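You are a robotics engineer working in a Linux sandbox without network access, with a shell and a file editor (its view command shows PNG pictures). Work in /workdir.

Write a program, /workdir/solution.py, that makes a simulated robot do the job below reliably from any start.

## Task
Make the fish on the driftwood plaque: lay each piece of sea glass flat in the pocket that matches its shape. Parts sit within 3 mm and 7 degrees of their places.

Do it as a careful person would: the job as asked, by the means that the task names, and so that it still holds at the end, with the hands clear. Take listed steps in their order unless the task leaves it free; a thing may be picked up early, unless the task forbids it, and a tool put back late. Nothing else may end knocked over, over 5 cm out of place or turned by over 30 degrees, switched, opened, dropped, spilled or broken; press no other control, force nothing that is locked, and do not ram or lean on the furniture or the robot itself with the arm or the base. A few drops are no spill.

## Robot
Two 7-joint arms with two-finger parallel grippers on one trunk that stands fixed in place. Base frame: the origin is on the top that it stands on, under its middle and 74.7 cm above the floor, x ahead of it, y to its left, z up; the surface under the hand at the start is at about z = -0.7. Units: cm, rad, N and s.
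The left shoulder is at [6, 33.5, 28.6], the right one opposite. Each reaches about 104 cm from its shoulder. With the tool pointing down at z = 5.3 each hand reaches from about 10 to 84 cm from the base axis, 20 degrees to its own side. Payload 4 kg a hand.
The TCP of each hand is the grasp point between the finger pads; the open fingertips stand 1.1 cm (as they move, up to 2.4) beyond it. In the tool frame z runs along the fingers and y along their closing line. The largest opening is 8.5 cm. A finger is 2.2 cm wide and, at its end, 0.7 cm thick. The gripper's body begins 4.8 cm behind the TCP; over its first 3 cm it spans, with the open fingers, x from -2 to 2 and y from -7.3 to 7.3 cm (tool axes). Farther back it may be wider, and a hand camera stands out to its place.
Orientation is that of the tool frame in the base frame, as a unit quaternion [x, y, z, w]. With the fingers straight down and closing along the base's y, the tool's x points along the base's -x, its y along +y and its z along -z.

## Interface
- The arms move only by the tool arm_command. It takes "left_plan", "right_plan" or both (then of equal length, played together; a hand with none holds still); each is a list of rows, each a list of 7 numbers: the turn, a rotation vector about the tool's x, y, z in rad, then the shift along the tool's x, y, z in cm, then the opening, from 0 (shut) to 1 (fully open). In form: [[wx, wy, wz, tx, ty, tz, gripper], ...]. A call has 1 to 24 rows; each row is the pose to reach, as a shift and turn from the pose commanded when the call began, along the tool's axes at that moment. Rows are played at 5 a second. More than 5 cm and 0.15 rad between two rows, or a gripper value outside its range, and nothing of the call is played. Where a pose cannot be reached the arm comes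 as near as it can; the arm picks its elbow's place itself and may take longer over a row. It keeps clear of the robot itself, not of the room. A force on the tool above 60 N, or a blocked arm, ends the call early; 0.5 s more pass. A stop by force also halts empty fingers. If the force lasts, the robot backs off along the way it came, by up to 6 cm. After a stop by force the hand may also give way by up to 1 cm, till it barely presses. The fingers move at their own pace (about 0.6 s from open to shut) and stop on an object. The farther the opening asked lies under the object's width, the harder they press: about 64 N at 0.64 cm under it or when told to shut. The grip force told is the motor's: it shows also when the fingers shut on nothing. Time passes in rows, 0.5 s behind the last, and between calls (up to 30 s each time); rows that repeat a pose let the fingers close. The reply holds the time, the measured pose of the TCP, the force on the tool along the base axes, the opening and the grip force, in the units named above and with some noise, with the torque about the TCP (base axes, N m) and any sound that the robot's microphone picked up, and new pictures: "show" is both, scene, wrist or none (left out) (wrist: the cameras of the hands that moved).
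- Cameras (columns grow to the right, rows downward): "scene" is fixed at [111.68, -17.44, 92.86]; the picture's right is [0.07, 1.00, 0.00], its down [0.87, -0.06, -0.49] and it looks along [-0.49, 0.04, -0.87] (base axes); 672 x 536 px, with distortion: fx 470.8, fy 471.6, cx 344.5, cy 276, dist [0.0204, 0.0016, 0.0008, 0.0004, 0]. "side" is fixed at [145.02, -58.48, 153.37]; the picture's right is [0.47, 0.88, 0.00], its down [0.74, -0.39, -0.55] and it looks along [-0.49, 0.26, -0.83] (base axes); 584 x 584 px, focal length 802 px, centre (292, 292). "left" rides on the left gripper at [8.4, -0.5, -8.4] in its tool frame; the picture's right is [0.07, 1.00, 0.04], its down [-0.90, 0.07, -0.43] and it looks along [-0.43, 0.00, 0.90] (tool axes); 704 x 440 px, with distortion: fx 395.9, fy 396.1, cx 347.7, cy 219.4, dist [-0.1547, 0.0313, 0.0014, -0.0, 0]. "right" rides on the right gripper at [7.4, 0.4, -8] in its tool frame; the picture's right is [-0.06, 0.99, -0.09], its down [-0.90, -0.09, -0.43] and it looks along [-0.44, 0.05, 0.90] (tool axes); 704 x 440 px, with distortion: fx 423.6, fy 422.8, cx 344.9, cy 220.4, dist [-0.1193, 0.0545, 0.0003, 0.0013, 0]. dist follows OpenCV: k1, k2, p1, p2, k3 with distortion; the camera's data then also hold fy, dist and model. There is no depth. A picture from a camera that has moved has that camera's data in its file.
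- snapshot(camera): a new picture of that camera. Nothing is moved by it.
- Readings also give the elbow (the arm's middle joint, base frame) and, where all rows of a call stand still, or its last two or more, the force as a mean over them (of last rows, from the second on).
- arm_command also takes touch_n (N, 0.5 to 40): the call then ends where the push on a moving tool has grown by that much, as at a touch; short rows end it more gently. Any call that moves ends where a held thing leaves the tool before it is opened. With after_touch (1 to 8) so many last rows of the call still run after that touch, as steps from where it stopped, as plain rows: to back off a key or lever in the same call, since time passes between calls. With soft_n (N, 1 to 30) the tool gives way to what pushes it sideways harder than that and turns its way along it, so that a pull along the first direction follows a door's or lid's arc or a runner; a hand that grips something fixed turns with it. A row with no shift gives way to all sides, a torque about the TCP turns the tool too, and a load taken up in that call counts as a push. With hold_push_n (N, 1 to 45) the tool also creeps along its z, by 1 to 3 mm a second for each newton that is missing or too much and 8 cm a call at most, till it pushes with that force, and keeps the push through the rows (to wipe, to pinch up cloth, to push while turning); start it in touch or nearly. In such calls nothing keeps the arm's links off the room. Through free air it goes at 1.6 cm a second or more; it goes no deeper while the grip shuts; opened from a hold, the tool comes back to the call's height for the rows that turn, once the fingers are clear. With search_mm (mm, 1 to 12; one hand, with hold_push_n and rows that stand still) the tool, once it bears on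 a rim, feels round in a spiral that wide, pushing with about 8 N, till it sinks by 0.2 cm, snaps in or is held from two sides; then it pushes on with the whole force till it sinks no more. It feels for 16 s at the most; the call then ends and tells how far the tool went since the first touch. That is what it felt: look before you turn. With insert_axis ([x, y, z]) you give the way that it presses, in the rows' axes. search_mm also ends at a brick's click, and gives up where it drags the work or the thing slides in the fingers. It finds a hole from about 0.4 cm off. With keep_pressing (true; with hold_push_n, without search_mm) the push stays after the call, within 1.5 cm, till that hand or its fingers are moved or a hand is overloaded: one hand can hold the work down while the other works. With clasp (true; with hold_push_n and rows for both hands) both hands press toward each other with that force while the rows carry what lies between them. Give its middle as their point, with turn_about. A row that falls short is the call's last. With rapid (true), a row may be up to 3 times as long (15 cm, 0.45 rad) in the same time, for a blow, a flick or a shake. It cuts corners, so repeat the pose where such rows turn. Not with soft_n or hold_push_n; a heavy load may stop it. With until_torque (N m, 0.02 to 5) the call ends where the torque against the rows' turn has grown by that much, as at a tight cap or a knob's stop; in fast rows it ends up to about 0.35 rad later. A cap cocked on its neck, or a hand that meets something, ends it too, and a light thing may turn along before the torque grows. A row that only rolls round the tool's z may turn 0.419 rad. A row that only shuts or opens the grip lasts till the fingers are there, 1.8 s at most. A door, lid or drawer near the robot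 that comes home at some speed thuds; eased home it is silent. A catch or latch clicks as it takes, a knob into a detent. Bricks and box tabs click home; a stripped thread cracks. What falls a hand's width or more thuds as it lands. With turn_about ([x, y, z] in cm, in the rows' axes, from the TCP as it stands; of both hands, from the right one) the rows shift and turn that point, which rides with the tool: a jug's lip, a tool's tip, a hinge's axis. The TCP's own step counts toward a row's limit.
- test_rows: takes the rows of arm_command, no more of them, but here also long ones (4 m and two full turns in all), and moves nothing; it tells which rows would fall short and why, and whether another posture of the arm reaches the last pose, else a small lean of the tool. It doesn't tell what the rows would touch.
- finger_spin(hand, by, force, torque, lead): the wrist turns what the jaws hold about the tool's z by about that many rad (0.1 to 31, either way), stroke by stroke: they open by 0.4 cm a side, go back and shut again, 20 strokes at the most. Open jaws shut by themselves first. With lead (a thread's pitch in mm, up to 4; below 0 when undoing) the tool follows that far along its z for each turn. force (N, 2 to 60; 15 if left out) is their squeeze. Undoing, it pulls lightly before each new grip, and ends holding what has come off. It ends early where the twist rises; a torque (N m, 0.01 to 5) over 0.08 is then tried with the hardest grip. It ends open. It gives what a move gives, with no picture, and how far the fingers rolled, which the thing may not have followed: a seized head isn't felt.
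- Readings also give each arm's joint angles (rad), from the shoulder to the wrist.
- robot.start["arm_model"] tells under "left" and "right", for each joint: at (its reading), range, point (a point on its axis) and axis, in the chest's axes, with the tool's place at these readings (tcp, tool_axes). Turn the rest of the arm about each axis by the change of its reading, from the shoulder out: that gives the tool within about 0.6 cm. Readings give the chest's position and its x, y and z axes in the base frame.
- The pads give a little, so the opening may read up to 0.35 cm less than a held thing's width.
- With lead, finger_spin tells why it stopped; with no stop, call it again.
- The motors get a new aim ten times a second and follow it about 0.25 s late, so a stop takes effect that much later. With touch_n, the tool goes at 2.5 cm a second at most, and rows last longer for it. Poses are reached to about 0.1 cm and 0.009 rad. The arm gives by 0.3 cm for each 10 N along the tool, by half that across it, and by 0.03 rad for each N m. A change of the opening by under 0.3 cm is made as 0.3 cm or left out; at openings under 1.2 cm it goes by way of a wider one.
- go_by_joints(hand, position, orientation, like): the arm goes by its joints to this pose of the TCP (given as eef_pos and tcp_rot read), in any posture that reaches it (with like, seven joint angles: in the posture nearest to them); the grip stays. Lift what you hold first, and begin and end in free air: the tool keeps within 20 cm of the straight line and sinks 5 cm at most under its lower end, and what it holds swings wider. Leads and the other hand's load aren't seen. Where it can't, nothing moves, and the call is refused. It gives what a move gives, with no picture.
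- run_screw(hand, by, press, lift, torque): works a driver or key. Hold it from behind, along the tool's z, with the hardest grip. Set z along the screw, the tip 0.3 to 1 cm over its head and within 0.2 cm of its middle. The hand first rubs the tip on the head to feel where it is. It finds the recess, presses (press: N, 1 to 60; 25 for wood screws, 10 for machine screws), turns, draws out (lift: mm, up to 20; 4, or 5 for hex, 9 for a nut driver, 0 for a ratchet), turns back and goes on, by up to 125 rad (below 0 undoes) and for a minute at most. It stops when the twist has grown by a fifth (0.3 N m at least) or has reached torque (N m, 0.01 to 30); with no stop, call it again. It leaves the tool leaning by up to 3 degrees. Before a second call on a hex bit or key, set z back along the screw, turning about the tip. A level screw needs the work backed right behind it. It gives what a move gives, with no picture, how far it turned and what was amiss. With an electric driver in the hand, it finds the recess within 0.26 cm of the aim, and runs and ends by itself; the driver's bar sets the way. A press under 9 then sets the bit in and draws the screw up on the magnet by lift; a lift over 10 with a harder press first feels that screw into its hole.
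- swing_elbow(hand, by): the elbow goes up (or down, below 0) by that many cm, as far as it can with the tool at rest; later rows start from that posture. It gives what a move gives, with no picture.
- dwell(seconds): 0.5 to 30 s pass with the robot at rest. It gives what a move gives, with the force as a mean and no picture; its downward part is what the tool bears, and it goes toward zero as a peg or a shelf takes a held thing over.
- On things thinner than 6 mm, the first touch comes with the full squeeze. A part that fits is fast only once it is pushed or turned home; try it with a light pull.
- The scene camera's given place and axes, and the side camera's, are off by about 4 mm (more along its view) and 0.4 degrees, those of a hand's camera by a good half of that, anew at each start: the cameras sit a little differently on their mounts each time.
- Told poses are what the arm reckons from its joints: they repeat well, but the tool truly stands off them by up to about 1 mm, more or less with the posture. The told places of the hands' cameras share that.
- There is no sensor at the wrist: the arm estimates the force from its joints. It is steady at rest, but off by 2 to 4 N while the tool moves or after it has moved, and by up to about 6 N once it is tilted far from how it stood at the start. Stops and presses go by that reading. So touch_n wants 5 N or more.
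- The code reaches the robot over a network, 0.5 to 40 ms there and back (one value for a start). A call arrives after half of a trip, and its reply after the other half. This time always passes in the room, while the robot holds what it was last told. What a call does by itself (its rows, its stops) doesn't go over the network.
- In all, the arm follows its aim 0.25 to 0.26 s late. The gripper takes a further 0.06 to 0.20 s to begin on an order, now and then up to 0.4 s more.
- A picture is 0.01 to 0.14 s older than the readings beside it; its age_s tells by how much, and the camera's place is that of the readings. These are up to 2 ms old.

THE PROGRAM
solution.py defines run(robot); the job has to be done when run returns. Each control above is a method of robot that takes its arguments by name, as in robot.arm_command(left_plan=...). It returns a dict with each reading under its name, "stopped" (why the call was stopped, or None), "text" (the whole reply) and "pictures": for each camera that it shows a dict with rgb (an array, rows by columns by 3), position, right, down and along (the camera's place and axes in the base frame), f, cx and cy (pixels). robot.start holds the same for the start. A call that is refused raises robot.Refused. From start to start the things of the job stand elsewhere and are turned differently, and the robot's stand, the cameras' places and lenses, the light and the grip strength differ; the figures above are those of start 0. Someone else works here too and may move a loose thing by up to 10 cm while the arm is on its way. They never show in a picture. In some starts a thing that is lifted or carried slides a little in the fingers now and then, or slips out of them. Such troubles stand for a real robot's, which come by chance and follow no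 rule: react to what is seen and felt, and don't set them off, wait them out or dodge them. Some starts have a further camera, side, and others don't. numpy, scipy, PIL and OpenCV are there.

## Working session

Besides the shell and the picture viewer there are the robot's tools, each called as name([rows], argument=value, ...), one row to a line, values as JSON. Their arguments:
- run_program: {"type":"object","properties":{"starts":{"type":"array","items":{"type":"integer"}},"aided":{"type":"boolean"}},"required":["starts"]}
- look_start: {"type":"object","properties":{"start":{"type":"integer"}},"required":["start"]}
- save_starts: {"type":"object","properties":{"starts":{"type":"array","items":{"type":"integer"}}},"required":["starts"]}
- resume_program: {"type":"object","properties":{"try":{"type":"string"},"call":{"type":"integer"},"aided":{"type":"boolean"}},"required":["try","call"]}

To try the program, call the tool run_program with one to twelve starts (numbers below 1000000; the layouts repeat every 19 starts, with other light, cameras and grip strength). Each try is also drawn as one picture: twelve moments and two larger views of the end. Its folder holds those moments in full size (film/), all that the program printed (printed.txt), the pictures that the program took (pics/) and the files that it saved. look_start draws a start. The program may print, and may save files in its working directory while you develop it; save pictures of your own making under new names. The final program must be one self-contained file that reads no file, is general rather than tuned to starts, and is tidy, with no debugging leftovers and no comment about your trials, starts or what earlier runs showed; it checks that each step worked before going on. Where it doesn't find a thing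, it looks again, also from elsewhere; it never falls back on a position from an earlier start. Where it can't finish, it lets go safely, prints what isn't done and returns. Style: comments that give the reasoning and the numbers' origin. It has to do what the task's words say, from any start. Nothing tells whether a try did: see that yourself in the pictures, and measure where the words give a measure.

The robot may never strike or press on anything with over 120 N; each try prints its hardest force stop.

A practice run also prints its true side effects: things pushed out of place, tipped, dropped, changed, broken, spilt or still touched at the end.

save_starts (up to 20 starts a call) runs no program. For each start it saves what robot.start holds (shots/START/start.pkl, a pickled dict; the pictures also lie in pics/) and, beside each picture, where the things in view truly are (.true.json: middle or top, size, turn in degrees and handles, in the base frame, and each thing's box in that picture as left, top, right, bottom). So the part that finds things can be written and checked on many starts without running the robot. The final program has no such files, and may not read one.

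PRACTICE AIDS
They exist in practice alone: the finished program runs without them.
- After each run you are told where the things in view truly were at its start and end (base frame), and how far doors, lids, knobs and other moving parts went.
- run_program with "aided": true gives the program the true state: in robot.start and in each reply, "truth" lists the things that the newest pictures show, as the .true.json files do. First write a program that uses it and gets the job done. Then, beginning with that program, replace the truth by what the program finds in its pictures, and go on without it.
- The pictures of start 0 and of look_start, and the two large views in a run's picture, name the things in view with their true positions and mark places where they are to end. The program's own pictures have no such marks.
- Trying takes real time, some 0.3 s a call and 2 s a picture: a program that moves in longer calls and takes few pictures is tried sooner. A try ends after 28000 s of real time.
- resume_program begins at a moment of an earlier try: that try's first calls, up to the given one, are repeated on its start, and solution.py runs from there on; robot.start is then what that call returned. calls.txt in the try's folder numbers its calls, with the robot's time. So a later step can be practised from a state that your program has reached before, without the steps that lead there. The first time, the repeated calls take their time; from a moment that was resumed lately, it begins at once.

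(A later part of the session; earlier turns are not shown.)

```bash
cd /workdir && cat build.sh && wc -l src/*.py && cat src/a_head.py src/b_view.py
```

```text
#!/bin/bash
# build.sh [final]
cd /workdir
python3 - "$1" <<'P'
import sys
parts=[open('src/'+n).read().strip('\n') for n in('a_head.py','b_view.py','c_arm.py','d_grip.py','e_job.py')]
s='\n\n\n'.join(parts)+'\n'
open('core.py','w').write(s)
open('solution.py','w').write(s if sys.argv[1]=='final' else s+open('src/z_dev.py').read())
P
python3 -c "import solution"
   202 src/a_head.py
   446 src/b_view.py
   433 src/c_arm.py
   113 src/d_grip.py
   552 src/e_job.py
    48 src/exp1.py
    49 src/kin0.py
    75 src/z_dev.py
  1918 total
"""Lay the ten pieces of sea glass in the pockets of the driftwood fish plaque.

A pocket is only 1 mm wider than its piece on each side, while a hand camera's told place is off
by 2 mm or more. So both hand cameras are first calibrated on the empty plaque. Then each piece is
found by its tint, told from the others by its outline, gripped, measured again between the fingers,
lined up with the pocket as the same camera sees it, and lowered till the arm feels the floor. A
piece that can't be taken upright by a hand that also reaches its pocket is first moved to a free
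spot. Units: cm, rad, N. A pose is a 4 x 4 matrix, in the base frame unless its name says otherwise.
"""
import itertools
from contextlib import contextmanager
from copy import copy
from dataclasses import dataclass, replace
from functools import cache, partial

import cv2
import numpy as np
from scipy.ndimage import gaussian_filter1d, maximum_filter1d
from scipy.optimize import least_squares
from scipy.sparse.csgraph import dijkstra
from scipy.spatial.distance import cdist
from scipy.spatial.transform import Rotation

# ---------------------------------------------------------------------------------------------
# The fish's design
# ---------------------------------------------------------------------------------------------

# Rims of the pockets, anticlockwise, from the middle of the top of a plaque 32 cm long; traced from
# hand-camera pictures. Plaque and glass come in one common scale, which is measured on the spot.
POCKETS = {
    "head": [(-9.27, -2.63), (-8.76, 0.46), (-9.36, 2.82), (-11.49, 2.29), (-13.87, -0.82), (-12.59, -2.01)],
    "front slice": [(-4.87, -3.03), (-6.11, 3.11), (-7.87, 2.89), (-8.39, -2.71)],
    "middle slice": [(-2.58, -3.02), (-1.54, 0.79), (-1.86, 3.0), (-5.05, 3.11), (-4.12, -3.02)],
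    "rear slice": [(-1.61, -2.94), (2.01, -2.19), (1.39, 2.48), (-0.88, 2.92)],
    "tail root": [(2.34, 2.33), (2.97, -2.03), (6.33, -0.98), (6.77, 0.85)],
    "upper tail fin": [(7.51, 0.31), (10.47, 0.42), (12.87, 5.22), (11.31, 5.12), (7.72, 2.15)],
    "lower tail fin": [(12.45, -4.62), (10.46, -0.85), (7.51, -0.43), (7.72, -2.18), (10.89, -4.84)],
    "back fin": [(1.3, 6.31), (-0.6, 7.26), (-2.88, 6.54), (-4.61, 4.49), (1.08, 4.06)],
    "belly fin": [(-0.95, -7.43), (-1.14, -4.18), (-5.38, -4.29), (-4.54, -6.18)],
    "bubble": [(-11.54, 3.96), (-9.61, 6.93), (-10.95, 7.26), (-13.33, 6.13), (-13.87, 4.4)],
}
NAMES = list(POCKETS)
RIMS = [np.array(rim) for rim in POCKETS.values()]
PLAQUE_HALF = np.array([16.0, 9.62])
PLAQUE_OUTLINE = PLAQUE_HALF * [[-1, -1], [1, -1], [1, 1], [-1, 1]]
PLAQUE_HEIGHT = 2.04
POCKET_DEPTH = 0.5
GLASS_HEIGHT = 1.4
PLAY = 0.11           # between a piece and the wall of its pocket
CORNER = 0.37         # radius of a piece's corners
BEVEL = 0.11          # radius of its worn upper and lower edges

X_AXIS, Y_AXIS, Z_AXIS = np.eye(3)


class Setback(Exception):
    """A step did not work out; the caller may try another way."""


@contextmanager
def reporting():
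    """Tell of a setback and go on."""
    try:
        yield
    except Setback as setback:
        print(setback)


def persist(step):
    """Try a step up to four times; it is told which attempt this is."""
    for attempt in range(3):
        with reporting():
            return step(attempt)
    return step(3)


# ---------------------------------------------------------------------------------------------
# Geometry
# ---------------------------------------------------------------------------------------------

def length(vectors):
    return np.linalg.norm(vectors, axis=-1)


def unit(vectors):
    return vectors / np.maximum(length(vectors), 1e-9)[..., None]


def wrap(angle):
    return (angle + np.pi) % (2 * np.pi) - np.pi


def compass(count):
    """Evenly spread directions in the plane."""
    angles = np.arange(count) * 2 * np.pi / count
    return np.column_stack([np.cos(angles), np.sin(angles)])


def at_height(points, z):
    points = np.asarray(points, float)
    return np.concatenate([points, np.full(points.shape[:-1] + (1,), z)], -1)


def turn(axis, angle):
    """Rotation matrix about one axis, or a stack of them for many angles."""
    cross = np.cross(np.eye(3), unit(axis))
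    angle = np.asarray(angle, float)[..., None, None]
    return np.eye(3) + np.sin(angle) * cross + (1 - np.cos(angle)) * (cross @ cross)


def make_pose(rot, place):
    """One pose, or a stack of them for a stack of rotations."""
    pose = np.tile(np.eye(4), np.shape(rot)[:-2] + (1, 1))
    pose[..., :3, :3], pose[..., :3, 3] = rot, place
    return pose


def flat_pose(place, yaw=0.0):
    return make_pose(turn(Z_AXIS, yaw), place)


def step_pose(step):
    """The pose for six numbers: a shift, then a rotation vector."""
    return make_pose(Rotation.from_rotvec(step[3:]).as_matrix(), step[:3])


def step_between(start, end):
    """The six numbers that lead from one pose to another, in the first one's axes."""
    change = np.linalg.inv(start) @ end
    return np.concatenate([change[:3, 3], Rotation.from_matrix(change[:3, :3]).as_rotvec()])


def raised(pose, by):
    return flat_pose(by * Z_AXIS) @ pose


def yaw_of(pose):
    return np.arctan2(pose[1, 0], pose[0, 0])


def tilt_of(pose):
    return np.arccos(np.clip(pose[2, 2], -1, 1))


def apply(pose, points):
    """Points as placed by a pose, or by each of a stack of poses."""
    shift = pose[:3, 3] if pose.ndim == 2 else pose[..., None, :3, 3]
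    return points @ np.swapaxes(pose[..., :3, :3], -1, -2) + shift


def footprint(pose, polygon):
    """Plan view of a polygon that lies in a pose's xy plane."""
    return apply(pose, at_height(polygon, 0))[..., :2]


def normals(polygon):
    """Outward normals of an anticlockwise polygon's sides."""
    sides = np.roll(polygon, -1, 0) - polygon
    return unit(np.column_stack([sides[:, 1], -sides[:, 0]]))


def inset(polygon, by):
    after = normals(polygon)
    before = np.roll(after, 1, 0)
    return polygon - by * (after + before) / (1 + (after * before).sum(1))[:, None]


def rounded(core, radius):
    """A polygon grown by a radius, with five points to each corner."""
    after = normals(core)
    share = np.linspace(0, 1, 5)[:, None]
    arcs = unit(np.roll(after, 1, 0)[:, None] * (1 - share) + after[:, None] * share)
    return (core[:, None] + radius * arcs).reshape(-1, 2)


def plan_hull(points, tolerance):
    """The anticlockwise polygon around points, seen from above."""
    hull = cv2.convexHull(np.float32(points[:, :2]))
    return cv2.approxPolyDP(hull, tolerance, True)[:, 0].astype(float)


def centroid(polygon):
    moments = cv2.moments(polygon.astype(np.float32))
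    return np.array([moments["m10"], moments["m01"]]) / moments["m00"]


def outside(polygon, points):
    """How far points lie outside a convex polygon in plan; below zero inside it."""
    ways = normals(polygon)
    return (points[..., :2] @ ways.T - (polygon * ways).sum(1)).max(-1)


def along_sides(polygon, spacing):
    """Points on a polygon's sides, 3 mm clear of its blunt corners, and their outward normals."""
    points, outward = [], []
    for start, end, normal in zip(polygon, np.roll(polygon, -1, 0), normals(polygon)):
        for way in np.arange(0.3, length(end - start) - 0.3, spacing):
            points.append(start + way * unit(end - start))
            outward.append(normal)
    return np.array(points), np.array(outward)


# ---------------------------------------------------------------------------------------------
# Pictures
# ---------------------------------------------------------------------------------------------

class View:
    """A picture and its camera.

    Colours are taken as logarithms: shade then changes mostly `light`, and glass shifts `tint` by
    the same amount whatever lies behind it and whatever the camera's colour cast is.
    """

    def __init__(self, picture, correction=np.eye(4)):
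        axes = np.column_stack([picture["right"], picture["down"], picture["along"]])
        self.told = make_pose(Rotation.from_matrix(axes).as_matrix(), picture["position"])
        self.pose = self.told @ correction
        self.focal = np.array([picture["f"], picture.get("fy", picture["f"])], float)
        self.centre = np.array([picture["cx"], picture["cy"]], float)
        self.lens = np.array(picture.get("dist", np.zeros(5)), float)
        # The 15 grey levels added keep the grain of black parts from blowing up.
        colour = np.log(cv2.GaussianBlur(np.asarray(picture["rgb"], np.float32), (0, 0), 0.7) + 15)
        self.light = colour.mean(2)
        self.tint = colour @ unit(np.float32([[1, -1, 0], [1, 1, -2]])).T
        self.hidden = np.zeros(self.light.shape, np.uint8)

    def project(self, points):
        local = (points - self.pose[:3, 3]) @ self.pose[:3, :3]
        depth = np.maximum(local[..., 2], 1e-3)
        x, y = local[..., 0] / depth, local[..., 1] / depth
        # No lens here sees past 1.5 focal lengths off its axis; beyond, the polynomial would fold back.
        beyond = np.maximum(np.hypot(x, y) / 1.5, 1)
        x, y = x / beyond, y / beyond
        k1, k2, p1, p2, k3 = self.lens
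        r2 = x * x + y * y
        gain = 1 + r2 * (k1 + r2 * (k2 + r2 * k3))
        bent = np.stack([x * gain + 2 * p1 * x * y + p2 * (r2 + 2 * x * x),
                         y * gain + 2 * p2 * x * y + p1 * (r2 + 2 * y * y)], -1)
        return bent * np.minimum(beyond, 10)[..., None] * self.focal + self.centre

    def on_plane(self, pixels, z):
        """Where the rays through these pixels meet the level z."""
        plain = ((np.asarray(pixels, float) - self.centre) / self.focal).reshape(-1, 1, 2)
        rays = at_height(cv2.undistortPoints(plain, np.eye(3), self.lens)[:, 0], 1) @ self.pose[:3, :3].T
        return self.pose[:3, 3] + rays * ((z - self.pose[2, 3]) / np.minimum(rays[:, 2:], -1e-3))

    def zoom(self, point):
        """Pixels to a centimetre at a point."""
        return self.focal[0] / max((point - self.pose[:3, 3]) @ self.pose[:3, 2], 1.0)

    def overlooks(self, point):
        """Whether the line of sight to a point falls by over 25 degrees; flatter ones misjudge places."""
        return unit(self.pose[:3, 3] - point)[2] > 0.42

    def tint_at(self, points):
        return np.median(sample(self.tint, self.project(points)), 0)

    def shows(self, pixels):
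        """Whether pixels lie in the picture and aren't marked as hidden."""
        return sample(self.hidden, pixels, 255) == 0

    def hide(self, points, margin=0.0):
        """Mark what lies behind a convex body, and within a margin (cm) of it."""
        points = points[(points - self.pose[:3, 3]) @ self.pose[:3, 2] > 0]
        if not len(points):
            return
        hull = cv2.convexHull(self.project(points).astype(np.int32))
        cv2.fillConvexPoly(self.hidden, hull, 255)
        cv2.polylines(self.hidden, [hull], True, 255, 1 + int(2 * margin * self.zoom(points.mean(0))))

    def without(self, solids, margin):
        """A copy in which these bodies are marked as hidden."""
        view = copy(self)
        view.hidden = self.hidden.copy()
        for solid in solids:
            view.hide(solid, margin)
        return view

    def hide_balls(self, balls):
        for centre, radius in zip(balls[:, :3], balls[:, 3]):
            if (centre - self.pose[:3, 3]) @ self.pose[:3, 2] > radius:
                ray = unit(centre - self.pose[:3, 3])
                across = unit(np.cross(ray, self.pose[:3, 0]))
                self.hide(centre + radius * compass(12) @ [across, np.cross(ray, across)])


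def sample(image, pixels, outside=np.nan):
    """An image's values between its pixels."""
    grid = np.asarray(pixels, np.float32)
    values = cv2.remap(image, grid.reshape(len(grid), -1, 2), None, cv2.INTER_LINEAR,
                       borderValue=(outside,) * 4)
    return values.reshape(grid.shape[:-1] + image.shape[2:])


def plan_grid(middle, half, cell):
    """Points of a square plan; the first index runs along y, the second along x."""
    ticks = np.arange(-round(half / cell), round(half / cell) + 1) * cell
    return np.stack(np.meshgrid(middle[0] + ticks, middle[1] + ticks), -1)


def find_edges(view, image, pixels, ways, reach, least, falling=False):
    """Search along `ways` for the farthest sharp step within `reach` pixels of each pixel.

    A step must change the image by `least` a pixel, downward if `falling`. Returns the pixels of
    the steps, where one was found, and where the picture allowed a search at all.
    """
    offsets = np.arange(-reach - 1, reach + 1.01, 0.25)
    lines = pixels[:, None] + offsets[:, None] * ways[:, None]
    visible = view.shows(lines).all(1)
    slope = 4 * gaussian_filter1d(np.nan_to_num(sample(image, lines)), 2.5, order=1, mode="nearest")
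    slope = -slope if falling else np.abs(slope)
    before, middle, after = slope[:, 3:-5], slope[:, 4:-4], slope[:, 5:-3]
    # Sharpening rings a strong step with weak ones, so a step must also reach a share of the strongest.
    peaks = (middle > before) & (middle >= after) & (middle > np.maximum(least, 0.25 * middle.max(1))[:, None])
    at = np.arange(len(pixels)), peaks.shape[1] - 1 - peaks[:, ::-1].argmax(1)
    bend = np.minimum(before[at] - 2 * middle[at] + after[at], -1e-9)
    offset = offsets[4:-4][at[1]] + 0.25 * np.clip((before[at] - after[at]) / (2 * bend), -1, 1)
    return pixels + offset[:, None] * ways, visible & peaks.any(1), visible


@dataclass
class Fit:
    pose: np.ndarray
    agreement: float        # share of the visible outline at which the picture has an edge
    weakest: float          # the same for the sides that agree least: a slide along the others shows only there
    visible: float          # share of the outline that is in view


def fit_outline(views, guess, doubt, outline, reaches, tolerance, most_blur=0.0):
    """Shift and turn a body till its outline lies on the pictures' edges.

    `doubt` says how far off each of the six numbers of the guess may be, in the body's axes.
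    outline(view, pose, reach) gives points of the body, their normals in the picture, their weights
    (1 / pixels) and what find_edges found for them. The search narrows through `reaches` (cm).
    Blur draws all edges of a dark thing inward alike; up to `most_blur` pixels are allowed for.
    """
    zoom = views[0].zoom(guess[:3, 3])
    step, blur = np.zeros(6), most_blur / 2
< truncated lines 360-383 >
...eturns score, pose, scale."""
    grid = plan_grid(middle, half + 23, cell)       # 23 cm holds the largest plaque's corners
    blur = 1.2 / cell                               # about the width of the wood between two pockets
    pixels = view.project(at_height(grid, middle[2]))
    shown = view.shows(pixels).astype(np.float32)
    light = sample(view.light, pixels, 0) * shown
    around = cv2.GaussianBlur(light, (0, 0), blur) / (cv2.GaussianBlur(shown, (0, 0), blur) + 1e-6)
    plan = np.tanh((light - around) / 0.15) * shown
    size = round(23 / cell)
    shades = [0] + [255 if index in empty else 110 for index in range(len(RIMS))]     # glass dims a pocket
    best = (-np.inf, None, None)
    for yaw, scale in itertools.product(yaws, scales):
        pattern = np.full((2 * size + 1,) * 2, 255, np.uint8)
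        for polygon, shade in zip([PLAQUE_OUTLINE] + RIMS, shades):
            corners = footprint(flat_pose([size, size, 0], yaw), inset(polygon * scale / cell, 0.5))
            cv2.fillConvexPoly(pattern, np.int32(corners * 16), shade, cv2.LINE_AA, 4)
        pattern = np.float32(pattern) - cv2.GaussianBlur(np.float32(pattern), (0, 0), blur)
        _, score, _, (x, y) = cv2.minMaxLoc(cv2.matchTemplate(plan, pattern / np.abs(pattern).sum(), cv2.TM_CCORR))
        if score > best[0]:
            best = (score, flat_pose(at_height(grid[y + size, x + size], middle[2]), yaw), scale)
    return best


def search_plaque(view, guess, half, degrees, scales, empty):
    """Find the plaque within `half` cm and so many degrees of a guess, first coarsely, then to about 2 mm."""
    yaws = yaw_of(guess) + np.radians(np.arange(-degrees, degrees + 1, 5))
    _, pose, scale = match_plaque(view, guess[:3, 3], half, 0.5, yaws, scales, empty)
    finer = scale * np.linspace(0.96, 1.04, 9) if len(scales) > 1 else scales
    return match_plaque(view, pose[:3, 3], 1.5, 0.2, yaw_of(pose) + np.radians(np.arange(-4, 5)), finer, empty)


def fit_plaque(view, guess, scale, empty, doubt, reaches, focus=None):
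    """Fit the rims of the empty pockets and the plaque's border; pocket `focus` counts most.

    Walls and cast shadows give further edges beyond a rim, so the search starts on the wood and
    takes the first step, bright or dark. The wood's grain stays under 0.02 a pixel.
    """
    border, outward = along_sides(PLAQUE_OUTLINE * scale, 0.7)
    parts = [(border, -outward, 1.0)]
    parts += [(*along_sides(RIMS[index] * scale, 0.2), 2.5 if index == focus else 1.0) for index in empty]
    pivot = flat_pose(at_height([0, 0] if focus is None else centroid(RIMS[focus]) * scale, 0))
    points = at_height(np.vstack([part[0] for part in parts]), 0) - pivot[:3, 3]
    to_wood = at_height(np.vstack([part[1] for part in parts]), 0)
    weights = np.concatenate([np.full(len(part[0]), part[2]) for part in parts])

    def outline(_, pose, reach):
        pixels = view.project(apply(pose, points))
        along = unit(view.project(apply(pose, points + 0.05 * np.cross(Z_AXIS, to_wood))) - pixels)
        ways = np.column_stack([-along[:, 1], along[:, 0]])
        return points, ways, weights, *find_edges(view, view.light, pixels, ways, reach, 0.03)

    fit = fit_outline([view], guess @ pivot, doubt, outline, reaches, 0.04)
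    return replace(fit, pose=fit.pose @ np.linalg.inv(pivot))


def solve_mounts(sightings, scale):
    """Find the errors of the cameras' mounts, and the plaque's true pose and scale.

    A sighting is (hand's number, the camera's told pose, the plaque's pose in the camera, were it
    of the given scale). All must put the plaque in one place. Also returns each one's misfit (cm).
    """
    marks = at_height(PLAQUE_OUTLINE * 0.6, 0)
    first = sightings[0][1] @ sightings[0][2]

    def misses(values):
        true = apply(flat_pose(values[:3], values[3]), marks * values[4])
        mounts = values[5:].reshape(2, 6)
        return np.array([apply(told @ step_pose(mounts[hand]), apply(seen, marks) * values[4]) - true
                         for hand, told, seen in sightings])

    # Told poses scatter by 0.4 mm with the posture; mounts are off by some 2.5 mm and 0.25 degrees.
    mount_doubt = np.tile(np.repeat([0.25, 0.0045], 3), 2)
    start = np.concatenate([first[:3, 3], [yaw_of(first), 1], np.zeros(12)])
    values = least_squares(lambda v: np.append(misses(v) / 0.06, v[5:] / mount_doubt), start, loss="soft_l1").x
    return ([step_pose(mount) for mount in values[5:].reshape(2, 6)], flat_pose(values[:3], values[3]),
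            scale * values[4], length(misses(values)).mean(1))


# ---------------------------------------------------------------------------------------------
# The glass
# ---------------------------------------------------------------------------------------------

CLOSE = 12            # pixels to a centimetre from which no piece is overlooked or mistaken
LYING = [0.5, 0.5, 0.01, 0.002, 0.002, 0.2]       # doubt of a piece's pose on a known level
ANYHOW = [0.5, 0.5, 0.5, 0.2, 0.2, 0.2]           # and where it may lean on something


class Shape:
    """One piece. Its frame has the plaque's axes when it is home, and lies mid-piece."""

    def __init__(self, index, scale):
        self.index, self.name = index, NAMES[index]
        self.height = GLASS_HEIGHT * scale
        middle = centroid(RIMS[index])
        self.core = (inset(RIMS[index], PLAY + CORNER) - middle) * scale
        self.outline = rounded(self.core, CORNER * scale)
        self.solid = np.vstack([at_height(rounded(self.core, (CORNER - BEVEL * (1 - out)) * scale),
                                          side * (GLASS_HEIGHT / 2 - BEVEL * (1 - up)) * scale)
                                for side in (-1, 1) for out, up in compass(8)[:3]])
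        self.home = flat_pose(at_height(middle * scale, self.height / 2 - POCKET_DEPTH * scale))
        # Its poses at rest on the level 0: face up, on each side that has its middle over it, face down.
        self.rests = [self.resting(X_AXIS, Z_AXIS)]
        for start, end, normal in zip(self.core, np.roll(self.core, -1, 0), normals(self.core)):
            if start @ (end - start) < 0 < end @ (end - start):
                self.rests.append(self.resting(Z_AXIS, at_height(-normal, 0)))
        self.rests.append(self.resting(X_AXIS, -Z_AXIS))

    def resting(self, level, up):
        return make_pose([level, np.cross(up, level), up], -(self.solid @ up).min() * Z_AXIS)


@dataclass(eq=False)
class Piece:
    """A piece as last seen."""
    shape: Shape
    pose: np.ndarray
    hue: np.ndarray         # the direction in which it shifts the tint
    agreement: float
    zoom: float             # of the picture that showed it

    @property
    def place(self):
        return self.pose[:3, 3]

    @property
    def solid(self):
        return apply(self.pose, self.shape.solid)

    @property
    def outline(self):
        return plan_hull(self.solid, 0.03)

    @property
    def top(self):
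        return self.solid[:, 2].max()

    @property
    def believable(self):
        """Close up, glass agrees by 0.8 or more as a rule; a pottery shard matches a piece on edge by up to 0.65."""
        return self.agreement > (0.5 if self.zoom < CLOSE else 0.65 if abs(self.pose[2, 2]) > 0.9 else 0.8)


def fit_glass(views, solid, hue, guess, doubt, reaches):
    """Fit the silhouette of a convex solid to where its tint ends."""
    images = {view: view.tint @ np.float32(hue) for view in views}

    def outline(view, pose, reach):
        corners = view.project(apply(pose, solid))
        hull = cv2.convexHull(np.float32(corners), returnPoints=False)[:, 0]
        ends = np.roll(hull, -1)
        way = np.append(0, np.cumsum(length(corners[ends] - corners[hull])))
        side, share = np.divmod(np.interp(np.arange(120) / 120 * way[-1], way, np.arange(len(way))), 1)
        side = np.minimum(side.astype(int), len(hull) - 1)
        points = solid[hull[side]] * (1 - share[:, None]) + solid[ends[side]] * share[:, None]
        ways = normals(corners[hull])[side]
        # A side seen at under 15 degrees mirrors the table, so its lower edge is three times less sure.
        rays = points - apply(np.linalg.inv(pose), view.pose[:3, 3])
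        slant = np.abs(unit(np.cross(rays, solid[ends[side]] - solid[hull[side]]))[:, 2])
        edges = find_edges(view, images[view], view.project(apply(pose, points)), ways, reach, 0.008, falling=True)
        return points, ways, np.interp(slant + (points[:, 2] > 0), [0.22, 0.34], [0.25, 0.75]), *edges

    return fit_outline(views, guess, doubt, outline, reaches, 0.07, 1.5)


def refit(piece, views, doubt):
    """A piece with its pose fitted to some views. The doubt is in the base's axes."""
    pivot = flat_pose(piece.place)
    fit = fit_glass(views, piece.solid - piece.place, piece.hue, pivot, doubt, [0.35] * len(views) + [0.15, 0.12])
    return replace(piece, pose=fit.pose @ np.linalg.inv(pivot) @ piece.pose,
                   agreement=fit.agreement * min(1.0, fit.visible + 0.1), zoom=views[0].zoom(piece.place))


@dataclass(eq=False)
class Blob:
    """A tinted patch, with its outline at each of several thresholds."""
    view: View
    hue: np.ndarray
    middle: np.ndarray
    outlines: list

    def place(self, z):
        return self.view.on_plane(self.middle, z)[0]

    def off(self, point):
        """By how many cm the line of sight to the patch misses a point."""
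        return length(self.view.project(point) - self.middle) / self.view.zoom(point)

    def compare(self, solids):
        """For each solid: the shift (pixels) that lays its silhouette on the patch, and the misfit left (cm).

        Convex figures are compared quickly by how far they extend in each direction.
        """
        ways = compass(24)
        spans = np.array([(outline @ ways.T).max(0) for outline in self.outlines])
        miss = spans[:, None] - np.vstack([(self.view.project(some) @ ways.T).max(1) for some in np.array_split(solids, 9)])
        shift = miss @ ways * 2 / len(ways)
        misfit = (miss - shift @ ways.T).std(2) + 0.5 * np.abs(miss.mean(2))
        return shift[misfit.argmin(0), np.arange(len(solids))], misfit.min(0) / self.view.zoom(solids[0, 0])


def tinted_blobs(view, z):
    """Convex patches, of a piece's size at the level z, whose tint ends sharply all round.

    The table's own tint drifts with light and shade by as much as pale glass differs from it, so
    all thresholds are tried along twelve hues.
    """
    found = []
    for number, hue in enumerate(np.float32(compass(12))):
        image = cv2.GaussianBlur(view.tint @ hue, (0, 0), 0.8)
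        for level in np.arange(np.percentile(image[::4, ::4], 30) + 0.02, image.max(), 0.025)[:20]:
            for contour in cv2.findContours(np.uint8(image > level), cv2.RETR_LIST, cv2.CHAIN_APPROX_NONE)[0]:
                if not 20 < len(contour) < 900:
                    continue
                hull = cv2.convexHull(contour)[:, 0]
                area = cv2.contourArea(contour)
                if area < max(30, 0.85 * cv2.contourArea(hull)):
                    continue
                middle = centroid(hull)
                # The pieces show 6 to 21 square cm, less at a slant or when partly hidden.
                if not 3 < area / view.zoom(view.on_plane(middle, z)[0]) ** 2 < 32:
                    continue
                out = 3 * unit(contour[:, 0] - middle)
                contrast = np.percentile(np.nan_to_num(sample(image, contour[:, 0] - out)
                                                       - sample(image, contour[:, 0] + out)), 30)
                if contrast > 0.035 and view.shows(middle[None])[0]:
                    found.append((contrast, number, middle, hull))
    blobs = []
    while found:
        _, number, middle, hull = max(found, key=lambda patch: patch[0])
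        same = [length(patch[2] - middle) < 0.5 * np.sqrt(cv2.contourArea(hull)) for patch in found]
        outlines = [patch[3] for patch in itertools.compress(found, same) if patch[1] == number]
        blobs.append(Blob(view, compass(12)[number], middle, outlines))
        found = [patch for patch, taken in zip(found, same) if not taken]
    return blobs


def explain(blobs, views, options, doubt):
    """The piece that best explains one thing's blobs. `options` gives the poses to try for each shape."""
    first, guesses = blobs[0], []
    for shape, poses in options.items():
        shifts, misfits = zip(*[blob.compare(apply(poses, shape.solid)) for blob in blobs])
        # Some pieces are almost symmetric; where the picture leaves it open, face up is the likelier.
        misfit = np.mean(misfits, 0) + 0.015 * (poses[:, 2, 2] < 0.5)
        for _ in range(2 + len(views)):
            best = misfit.argmin()
            rot, place = poses[best, :3, :3], poses[best, :3, 3]
            place = first.view.on_plane(first.view.project(place) + shifts[0][best] / len(blobs), place[2])[0]
            guesses.append((misfit[best], Piece(shape, make_pose(rot, place), first.hue, 0, 0)))
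            misfit[(poses[:, :3, :3] * rot).sum((1, 2)) > 1 + 2 * np.cos(0.5)] = np.inf     # all within 0.5 rad
    guesses = sorted(guesses, key=lambda guess: guess[0])[:2 + 3 * len(views)]
    fits = [(misfit, refit(piece, views, doubt)) for misfit, piece in guesses]
    return max(fits, key=lambda fit: fit[1].agreement - fit[0])[1]


def recognise(blob, shapes, ground):
    """The piece that rests on the level `ground` where a blob is. From afar it is taken to lie face up."""
    close = blob.view.zoom(blob.place(ground)) > CLOSE
    options = {}
    for shape in shapes:
        rests = shape.rests if close else shape.rests[:1]
        options[shape] = np.vstack([make_pose(turn(Z_AXIS, np.radians(np.arange(0, 360, 4))) @ rest[:3, :3],
                                              blob.place(ground + rest[2, 3])) for rest in rests])
    return explain([blob], [blob.view], options, LYING)


def triangulate(blobs, levels):
    """Group the blobs of several views that show one thing, at one of the levels. Yields its place and blobs."""
    blobs = list(blobs)
    views = {blob.view for blob in blobs}

    def nearest(point):
        closest = [min((blob for blob in blobs if blob.view is view), key=lambda blob: blob.off(point), default=None)
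                   for view in views]
        return [blob for blob in blobs if blob in closest and blob.off(point) < 1]

    while blobs:
        place = max(map(blobs[0].place, levels), key=lambda point: sum(1 - blob.off(point) for blob in nearest(point)))
        group = nearest(place)
        blobs = [blob for blob in blobs[1:] if blob not in group]
        if len(group) > 1:
            yield place, group


def locate(place, blobs, views, shapes):
    """The piece at a place, however it lies. No attitude is over 15 degrees from one of 4000 random ones."""
    poses = make_pose(Rotation.random(4000, 0).as_matrix(), place)
    return explain(blobs, views, dict.fromkeys(shapes, poses), ANYHOW)
```

```bash
cd /workdir && cat src/c_arm.py
```

```text
# ---------------------------------------------------------------------------------------------
# The arms
# ---------------------------------------------------------------------------------------------

FULL_GAP = 8.52       # what the fingers' gap reads at the opening 1
PAD = 1.1             # half a finger's width
JOINT_SPEED = 0.33    # rad/s of the fastest joint in go_by_joints, timed
TOUCH = 6.0           # the force reading strays by up to 4 N while the tool moves
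CARRY = 4.3           # over the table: clears the finished fish (3.2 cm), yet a slip is a short fall

# The robot as balls (x, y, z, radius), sized from pictures of it. The hand's are in tool axes:
# wrist and body, camera and bracket, the housings on both sides, knuckles, fingers.
HAND_BALLS = np.array([(0, 0, -25, 5), (0, 0, -20, 4.3), (0, 0, -15, 4.3), (0, 0, -10, 4.3),
                       (8.5, 0, -9.5, 3.2), (5.3, 2.5, -14.5, 3), (5.3, -2.5, -14.5, 3), (-4, 0, -9.8, 3.2),
                       (0, 4.8, -5, 2.8), (0, -4.8, -5, 2.8), (0, 4, -1.5, 1.6), (0, -4, -1.5, 1.6)])
# The mast's foot, cross plate, leaning pole and head, and the two arms' columns.
STAND_BALLS = np.array([(0, 0, 2, 6), (0, 0, 6, 5), (-12, 0, 82, 10)]
                       + [(x, 0, 10, 3.8) for x in (-9.5, -5.5, -1.5, 2.5, 5.5)]
                       + [(-15.5 * share, 0, 9 + 63 * share, 3) for share in np.linspace(0, 1, 18)]
                       + [(6, y, z, 5.2) for y in (-33, 33) for z in (2, 6, 10, 14, 18, 22)])
UPPER_ARM_RADII = [7, 6.5, 5.5, 5, 5.5, 6.5, 7]
FOREARM_RADII = [6.5, 5.5, 4.5, 5, 5.5]


def hide_robot(view, arms):
    """Mark the stand, the 11 cm plates under the arms and the arms' balls as hidden."""
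    view.hide_balls(np.vstack([STAND_BALLS, *arms]))
    for y in (-33, 33):
        view.hide(at_height([6, y] + 7.8 * compass(8)[1::2], 0))


def down(yaw, pitch=0.0):
    """The tool's axes with the fingers down. A pitch above zero lifts the camera's side."""
    return turn(Z_AXIS, yaw) @ np.diag([-1.0, 1, -1]) @ turn(Y_AXIS, pitch)


def backed(tool, by):
    """A tool's pose lifted along its pads: straight up, unless the closing line slopes."""
    return flat_pose(by * unit(Z_AXIS - tool[2, 1] * tool[:3, 1])) @ tool


def fingertip(gap):
    """How far the fingertips stand beyond the TCP. They swing on an arc, measured by touching a table."""
    return 2.45 - 0.0265 * (gap - 1.45) ** 2


def finger_points(gap, up_to):
    """Points on the edges of each finger's last `up_to` cm, in tool axes. It thickens 0.8 cm from its end."""
    finger = np.array([(x, gap / 2 + y, fingertip(gap) - up) for x in np.linspace(-PAD, PAD, 5)
                       for up in (0, up_to) for y in (0, np.interp(up, [0.8, 1.5, 7], [0.8, 1.4, 4.5]))])
    return np.array([finger, finger * [1, -1, 1]])


class Chain:
    """Kinematics of one arm, from the model that the robot tells. All methods take stacks."""

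    def __init__(self, model, chest, chest_axes):
        self.low, self.high = np.array(model["range"]).T
        self.points = chest + np.array(model["point"]) @ chest_axes
        self.axes = np.array(model["axis"]) @ chest_axes
        self.tool = make_pose((np.array(model["tool_axes"]) @ chest_axes).T, chest + model["tcp"] @ chest_axes)
        # Restate the model for all joints at zero. The arm then points straight up, its axes along z and y.
        self.tool, self.points, self.axes = (part[0] for part in self.forward(-np.array([model["at"]])))
        self.sign = np.sign(self.axes[:, 1] + self.axes[:, 2])
        self.upper, self.fore, self.hand = np.diff([*self.points[[1, 3, 5], 2], self.tool[2, 3]])
        self.shoulder = at_height(self.points[0, :2], self.points[1, 2])

    def forward(self, joints):
        """The tool's pose, and a point and the direction of each joint's axis."""
        motion = np.tile(np.eye(4), (len(joints), 1, 1))
        points, axes = [], []
        for point, axis, angles in zip(self.points, self.axes, joints.T):
            points.append(motion[:, :3, :3] @ point + motion[:, :3, 3])
            axes.append(motion[:, :3, :3] @ axis)
            motion[:, :3, :3] = motion[:, :3, :3] @ turn(axis, angles)
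            motion[:, :3, 3] = points[-1] - motion[:, :3, :3] @ point
        return motion @ self.tool, np.stack(points, 1), np.stack(axes, 1)

    def inverse(self, poses, swivel):
        """Elbow-up joint angles with the third joint at `swivel`, and whether they reach the poses.

        The closed form ignores the links' small sideways offsets; aiming off by the miss removes them.
        """
        aim = poses[:, :3, 3] - self.hand * poses[:, :3, 2] - self.shoulder
        third = np.broadcast_to(swivel * self.sign[2], len(poses))
        for _ in range(4):
            cosine = (length(aim) ** 2 - self.upper ** 2 - self.fore ** 2) / (2 * self.upper * self.fore)
            elbow = np.arccos(np.clip(cosine, -1, 1))
            ahead, aside = self.fore * np.sin(elbow) * [np.cos(third), np.sin(third)]
            out = np.sqrt(np.maximum(length(aim[:, :2]) ** 2 - aside ** 2, 0))
            lean = np.arctan2(out, aim[:, 2]) - np.arctan2(ahead, self.upper + self.fore * np.cos(elbow))
            heading = np.arctan2(aim[:, 1], aim[:, 0]) - np.arctan2(aside, out)
            arm = turn(Z_AXIS, heading) @ turn(Y_AXIS, lean) @ turn(Z_AXIS, third) @ turn(Y_AXIS, elbow)
            wrist = arm.transpose(0, 2, 1) @ poses[:, :3, :3] @ self.tool[:3, :3].T
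            twist, roll = np.arctan2(wrist[:, 1, 2], wrist[:, 0, 2]), np.arctan2(wrist[:, 2, 1], -wrist[:, 2, 0])
            bend = np.arccos(np.clip(wrist[:, 2, 2], -1, 1))
            flip = np.abs(twist) > np.pi / 2
            joints = self.sign * wrap(np.column_stack([heading, lean, third, elbow, twist + np.pi * flip,
                                                       np.where(flip, -bend, bend), roll + np.pi * flip]))
            miss = poses[:, :3, 3] - self.forward(joints)[0][:, :3, 3]
            aim = aim + miss
        return joints, (length(miss) < 0.1) & (self.leeway(joints) > 0.3) & (elbow > 0.3)

    def leeway(self, joints):
        """How far the joints are from their limits, where 1 is what corrections of a few cm may use up."""
        return (np.minimum(joints - self.low, self.high - joints) / [0.2, 0.08, 0.08, 0.07, 0.2, 0.08, 0.25]).min(1)

    def balls(self, joints):
        """Centres and radii of the balls that hold the arm, the hand's last."""
        tool, points, _ = self.forward(joints)
        upper = np.linspace(points[:, 1], points[:, 3], len(UPPER_ARM_RADII), axis=1)
        fore = np.linspace(points[:, 3], points[:, 5], len(FOREARM_RADII) + 1, axis=1)[:, 1:]
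        return (np.concatenate([upper, fore, apply(tool, HAND_BALLS[:, :3])], 1),
                np.concatenate([UPPER_ARM_RADII, FOREARM_RADII, HAND_BALLS[:, 3]]))


class Hand:
    """One arm with its gripper and camera: moves that are checked, and planned clear of the room."""

    def __init__(self, name, robot, readings, room):
        self.name, self.robot, self.readings, self.room = name, robot, readings, room
        self.chain = Chain(readings["arm_model"][name], np.array(readings["chest position"]),
                           np.array(readings["chest axes"]))
        self.camera = np.linalg.inv(self.pose) @ View(readings["pictures"][name]).told
        self.mount = np.eye(4)          # the camera's true pose in its told one
        self.aim = self.pose            # as commanded; rows are reckoned from it
        self.gap = FULL_GAP             # as commanded
        self.load = None                # the held piece, with its pose in tool axes
        self.white = None               # the tint that the pockets' floors have in this camera
        self.other = None
        self.parked = False

    def read(self, what):
        return np.array(self.readings[f"{self.name}_{what}"], float)

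    @property
    def pose(self):
        return make_pose(Rotation.from_quat(self.read("tcp_rot")).as_matrix(), self.read("eef_pos"))

    @property
    def joints(self):
        return self.read("joint angles")

    @property
    def tips(self):
        """The point between the fingertips."""
        return apply(self.pose, fingertip(self.gap) * Z_AXIS)

    @property
    def squeezes(self):
        """Anything rigid between the fingers is pressed with some 20 N or more."""
        return self.read("grip_force") > 6

    def body(self, joints=None):
        centres, radii = self.chain.balls((self.joints if joints is None else joints)[None])
        return np.column_stack([centres[0], radii])

    def call(self, control, aim, **arguments):
        """Run a control that should bring the tool to `aim`. If it ends early, the arm aims at where it got."""
        try:
            reply = control(**arguments)
        except self.robot.Refused as refusal:
            raise Setback(f"the {self.name} arm refused: {refusal}") from refusal
        self.readings.update(reply)
        arrived = not reply["stopped"] and length(self.pose[:3, 3] - aim[:3, 3]) < 0.6
        self.aim = aim if arrived else self.pose
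        if self.load and not self.squeezes:
            raise Setback(f"the {self.load.shape.name} slipped out of the fingers")
        return arrived

    # Short, straight moves

    def play(self, steps, **options):
        rows = [[*map(float, step[3:]), *map(float, step[:3]), float(self.gap / FULL_GAP)] for step in steps]
        options[f"{self.name}_plan"] = rows
        return self.call(self.robot.arm_command, self.aim @ step_pose(steps[-1]), **options)

    def steps_to(self, goals, pace):
        """Rows through some poses, `pace` cm apart if the 24 rows of a call allow it."""
        steps = [np.zeros(6)]
        for goal in goals:
            step = step_between(self.aim, goal)
            change = step - steps[-1]
            count = min(int(max(length(change[:3]) / pace, length(change[3:]) / 0.1)) + 1, 24 // len(goals))
            steps += list(np.linspace(steps[-1], step, count + 1)[1:])
        return steps[1:]

    def move(self, *goals):
        if not self.play(self.steps_to(goals, 1.2)):
            raise Setback(f"the {self.name} hand fell short: {self.readings['stopped']}")

    def feel_to(self, goal, pace):
        """Go till something is touched. A stop lags by 0.25 s, which adds up to 4 N for each mm a row."""
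        self.play(self.steps_to([goal], pace), touch_n=TOUCH)

    def set_gap(self, gap):
        self.gap = min(gap, FULL_GAP)
        self.play(np.zeros((3, 6)))

    def let_go(self):
        """Open the fingers a little and lift them clear."""
        self.load = None
        if self.pose[2, 3] > self.aim[2, 3] + 0.08:     # the arm is sprung, and would drive the fingers down
            self.move(raised(self.aim, self.pose[2, 3] - self.aim[2, 3]))
        self.set_gap(self.read("finger_gap") + RELEASE)
        self.move(backed(self.aim, 1.0), backed(self.aim, CARRY))

    def sees_glass(self, view, point, hue):
        """Whether a point is tinted: by 0.09 or more through any of the glass, by under 0.04 in an empty pocket."""
        return (view.tint_at(point + at_height(0.5 * compass(8), 0)) - self.white) @ hue > 0.05

    def look(self):
        """A picture at rest, with the robot marked as hidden. Empty fingers open, out of the way."""
        if not self.load:
            self.gap = FULL_GAP
        self.play(np.zeros((2, 6)), show="wrist")
        view = View(self.readings["pictures"][self.name], self.mount)
        hide_robot(view, [self.other.body(), self.body()[:len(UPPER_ARM_RADII)]])
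        for finger in finger_points(self.read("finger_gap"), 7.0):
            view.hide(apply(self.pose, finger), 0.1)
        return view

    # Long moves

    def risk(self, joints, other_joints):
        """What postures cost, in seconds worth spending to avoid them; infinite where they collide."""
        centres, radii = self.chain.balls(joints)
        fixed = np.vstack([STAND_BALLS, self.other.body(other_joints), [*self.chain.shoulder, UPPER_ARM_RADII[0]]])
        moving, sizes = centres[:, 3:], radii[3:]       # the first three never leave the shoulder
        gaps = (cdist(moving.reshape(-1, 3), fixed[:, :3]) - fixed[:, 3]).min(1).reshape(moving.shape[:2]) - sizes
        gap = gaps.min(1)
        clear = (gap > 0.3) & ((moving[..., 2] - sizes).min(1) > self.room.ground)
        # Costs rise steeply ahead of each limit, so that a plan survives the corrections made on the way.
        tight = np.interp(gap, [0.3, 1, 3], [40, 6, 0]) + np.interp(self.chain.leeway(joints), [0.3, 1], [30, 0])
        return np.where(clear, tight + self.room.risk(centres, radii), np.inf)

    def postures(self, chains):
        """For chains of nearby tool poses: the best posture at each chain's first pose, and its cost."""
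        shape = chains.shape[:2]
        best, least = np.zeros((shape[0], 7)), np.full(shape[0], np.inf)
        other_joints = self.other.rest()
        for swivel in (0, 0.4, -0.4, 0.8, -0.8):
            joints, reached = self.chain.inverse(chains.reshape(-1, 4, 4), swivel)
            cost = np.full(len(joints), np.inf)
            if reached.any():
                cost[reached] = self.risk(joints[reached], other_joints) + 8 * abs(swivel)
            joints, cost = joints.reshape(*shape, 7), cost.reshape(shape).max(1)
            better = (cost < least) & (np.ptp(joints, axis=1).max(1) < 0.6)
            best[better], least[better] = joints[better, 0], cost[better]
        return best, least

    def rest(self):
        """A posture out of the other arm's way: upper arm upright, the hand 55 cm up, facing ahead if there is room."""
        if self.parked:
            return self.joints
        headings = np.linspace(-1.2, 1.2, 25)
        joints = self.chain.sign * [(heading, 0, 0, 1.05, 0, 1.9, 0) for heading in headings]
        joints[:, 6] = self.joints[6]
        return joints[np.argmin(self.room.risk(*self.chain.balls(joints)) + 4 * np.abs(headings))]

    def park(self):
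        self.travel(self.rest())
        self.parked = True

    def reach(self, chains, extra_costs=0):
        """Go to the first pose of the cheapest chain, with the other arm out of the way."""
        joints, cost = self.postures(chains)
        if not np.isfinite(cost.min()):
            raise Setback(f"the {self.name} hand can't get there")
        self.other.park()
        self.travel(joints[np.argmin(cost + extra_costs + travel_time(self.joints, joints))])

    def travel(self, goal):
        if travel_time(self.joints, goal) < 0.02:
            return
        self.parked = False
        for stop in self.route(goal):
            # go_by_joints refuses wide arcs; 1.1 rad of the long links bulges by under 20 cm.
            legs = int(np.abs(stop - self.joints)[:6].max() / 1.1) + 1
            for joints in np.linspace(self.joints, stop, legs + 1)[1:]:
                pose = self.chain.forward(joints[None])[0][0]
                if not self.call(self.robot.go_by_joints, pose, hand=self.name, position=pose[:3, 3].tolist(),
                                 orientation=Rotation.from_matrix(pose[:3, :3]).as_quat().tolist(),
                                 like=joints.tolist()):
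                    raise Setback(f"the {self.name} arm fell short: {self.readings['stopped']}")

    def route(self, goal):
        """The postures to pass through: the direct way, lifted as needed, or else a way round."""
        ends = np.array([self.joints, goal])
        low_points = self.load.solid if self.load else finger_points(self.gap, 0)

        def height(joints):
            return apply(self.chain.forward(joints)[0], low_points.reshape(-1, 3))[..., 2].min(1)

        def risk(joints):
            heights = height(joints)
            fall = 0.3 * np.maximum(heights - self.room.ground - CARRY, 0) * bool(self.load)
            return np.where(heights > floor, self.risk(joints, self.other.joints) + fall, np.inf)

        floor = min(*height(ends), self.room.ground + CARRY) - 0.5
        direct = np.linspace(*ends, 7)
        level = self.chain.forward(direct)[0]
        level[:, 2, 3] = np.linspace(*level[[0, -1], 2, 3], 7)
        lifts = [0, 1.5, 4, 9, 16, 25]
        lifted, reached = self.chain.inverse(np.vstack([raised(level, by) for by in lifts]),
                                             np.tile(direct[:, 2], len(lifts)))
        stops = np.vstack([direct, lifted[reached]])
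        way = cheapest_way(ends, stops, risk)
        if way is None:
            way = cheapest_way(ends, np.vstack([stops, *way_round(ends, self.chain, risk)]), risk)
        if way is None:
            raise Setback(f"no clear way for the {self.name} arm")
        return way


def travel_time(start, end):
    return np.abs(end - start).max(-1) / JOINT_SPEED


def cheapest_way(ends, stops, risk):
    """The best of some stops between two postures, or None. A leg is only checked once the best way uses it."""
    nodes = np.vstack([ends, stops[np.isfinite(risk(stops))]])
    cost = travel_time(nodes[:, None], nodes) + 1.0       # each stop takes about a second
    checked = set()
    while True:
        total, before = dijkstra(np.where(np.isfinite(cost), cost, 0), indices=0, return_predecessors=True)
        if not np.isfinite(total[1]):
            return None
        way = [1]
        while way[0]:
            way.insert(0, before[way[0]])
        legs = set(zip(way, way[1:])) - checked
        if not legs:
            return nodes[way[1:]]
        for first, last in legs:
            between = np.linspace(nodes[first], nodes[last], int(cost[first, last] * 8))[1:]
            cost[first, last] *= 1 + risk(between).mean() / 2
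        checked |= legs


def way_round(ends, chain, risk):
    """Grow trees of random clear steps from two postures. Yields the stops of the first ways on which they meet."""
    chance = np.random.default_rng(0)
    limit = 30 + np.nan_to_num(risk(ends), posinf=0).max()
    nodes, sides, parents, ways = ends, np.array([0, 1]), [None, None], 0
    for side in [0, 1] * 60:
        aims = chance.choice(nodes[sides == side], 16) + chance.normal(0, 0.4, (16, 7))
        for tree in (side, 1 - side):       # one tree steps out, then the other tries to join it there
            gaps = np.where(sides == tree, cdist(aims[:, :6], nodes[:, :6]), np.inf)
            steps = np.linspace(nodes[gaps.argmin(1)], np.clip(aims, chain.low + 0.1, chain.high - 0.1), 25)
            clear = np.cumprod(risk(steps[1:].reshape(-1, 7)).reshape(24, 16) < limit, 0)
            aims = steps[clear.sum(0), range(16)]
            nodes, sides, parents = np.vstack([nodes, aims]), np.append(sides, [tree] * 16), [*parents, *gaps.argmin(1)]
        for joined in len(nodes) - 16 + np.flatnonzero(clear[-1])[:1]:
            ways += 1
            for node in (joined, joined - 16):
                while node is not None:
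                    yield nodes[node]
                    node = parents[node]
        if ways == 5:
            return


# ---------------------------------------------------------------------------------------------
# The room
# ---------------------------------------------------------------------------------------------

class Room:
    """What is known of the surroundings: where the table is bare, and where no wall can be."""

    CELL = 0.5
    LOW = 3.5           # the finished fish is lower than this
    TALL = 12.0         # anything unknown and wider than a piece may be as high as a mug

    def __init__(self):
        self.ground = -0.7          # as the robot's description gives it, till it has been measured
        self.grid = plan_grid([30, 0], 85, self.CELL)
        self.hull = np.zeros((0, 2))
        self.to_clutter = self.to_low = self.to_tall = np.full(self.grid.shape[:2], 99, np.float32)
        self.to_table = np.zeros(self.grid.shape[:2], np.float32)

    def include(self, centres, radii):
        """Note discs as free of walls. Walls are flat, so whatever lies between the discs is free too."""
        rims = np.reshape(centres, (-1, 1, 3))[..., :2] + np.reshape(radii, (-1, 1, 1)) * compass(8)
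        self.hull = plan_hull(np.vstack([self.hull, *rims]), 0.5)

    def cells(self, points):
        return (points[..., :2] - self.grid[0, 0]) / self.CELL

    def lookup(self, chart, points):
        column, row = np.moveaxis(np.clip(np.rint(self.cells(points)), 0, len(chart) - 1).astype(int), -1, 0)
        return chart[row, column]

    def distance_to(self, mask):
        return np.minimum(cv2.distanceTransform(np.uint8(~mask), cv2.DIST_L2, 5), 200) * self.CELL

    def bare_cells(self, views):
        """Where most views show a wide stretch without sharp edges. Shadows are soft, things are not."""
        votes = np.zeros(self.grid.shape[:2])
        for view in views:
            image = np.dstack([view.light, view.tint])
            detail = cv2.GaussianBlur(image, (0, 0), 0.8) - cv2.GaussianBlur(image, (0, 0), 3)
            sharpness = length(np.dstack(np.gradient(detail, axis=(0, 1))))
            # 0.012 is a sharp step of 7 % in brightness; the median tells the picture's grain.
            edges = cv2.dilate(np.uint8(sharpness > max(0.012, 3.5 * np.median(sharpness))) * 255, np.ones((3, 3)))
            pixels = view.project(at_height(self.grid, self.ground))
            shown = view.shows(pixels)
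            smooth = cv2.morphologyEx(np.uint8(shown & (sample(edges, pixels, 255) == 0)), cv2.MORPH_OPEN, np.ones((3, 3)))
            _, labels, stats, _ = cv2.connectedComponentsWithStats(smooth, connectivity=4)
            wide = (stats[labels, cv2.CC_STAT_AREA] * self.CELL ** 2 > 250) & (smooth > 0)      # more than a saucer
            votes += np.where(wide, 1.01, -1.0) * shown
        return votes > 0

    def chart(self, bare, plaque, known):
        """Chart the table around the plaque, and what stands on it besides the `known` polygons."""
        _, labels = cv2.connectedComponents(np.uint8(bare), connectivity=4)
        around = labels[bare & (outside(plaque, self.grid) < 8)]
        self.to_table = self.distance_to(np.isin(labels, around))
        to_known = np.min([outside(polygon, self.grid) for polygon in [plaque, *known]], 0)
        clutter = ~bare & (to_known > 2)        # parallax and shadow widen each thing
        self.to_clutter = self.distance_to(self.distance_to(~clutter) > 1.2) - 0.7
        self.to_low = np.minimum(self.to_clutter, to_known)
        for *centre, radius in STAND_BALLS[STAND_BALLS[:, 2] < 11]:
            clutter &= length(self.grid - centre[:2]) > radius + 5
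        self.to_tall = self.distance_to(self.distance_to(~clutter) > 4) - 4

    def risk(self, centres, radii):
        """The cost of balls that stand out into the unknown, or come near things. The fingers' balls may."""
        beyond = np.maximum(outside(self.hull, centres) + radii, 0).max(1)
        heights = centres[..., 2] - self.ground
        tall = radii - np.maximum(self.lookup(self.to_tall, centres) - 3, heights - self.TALL)
        low = radii - np.hypot(np.maximum(self.lookup(self.to_low, centres) - 1, 0), np.maximum(heights - self.LOW, 0))
        return 0.3 * beyond + 0.1 * beyond ** 2 + 5 * tall.max(1).clip(0) + 40 * low[:, :-2].max(1).clip(0)
```

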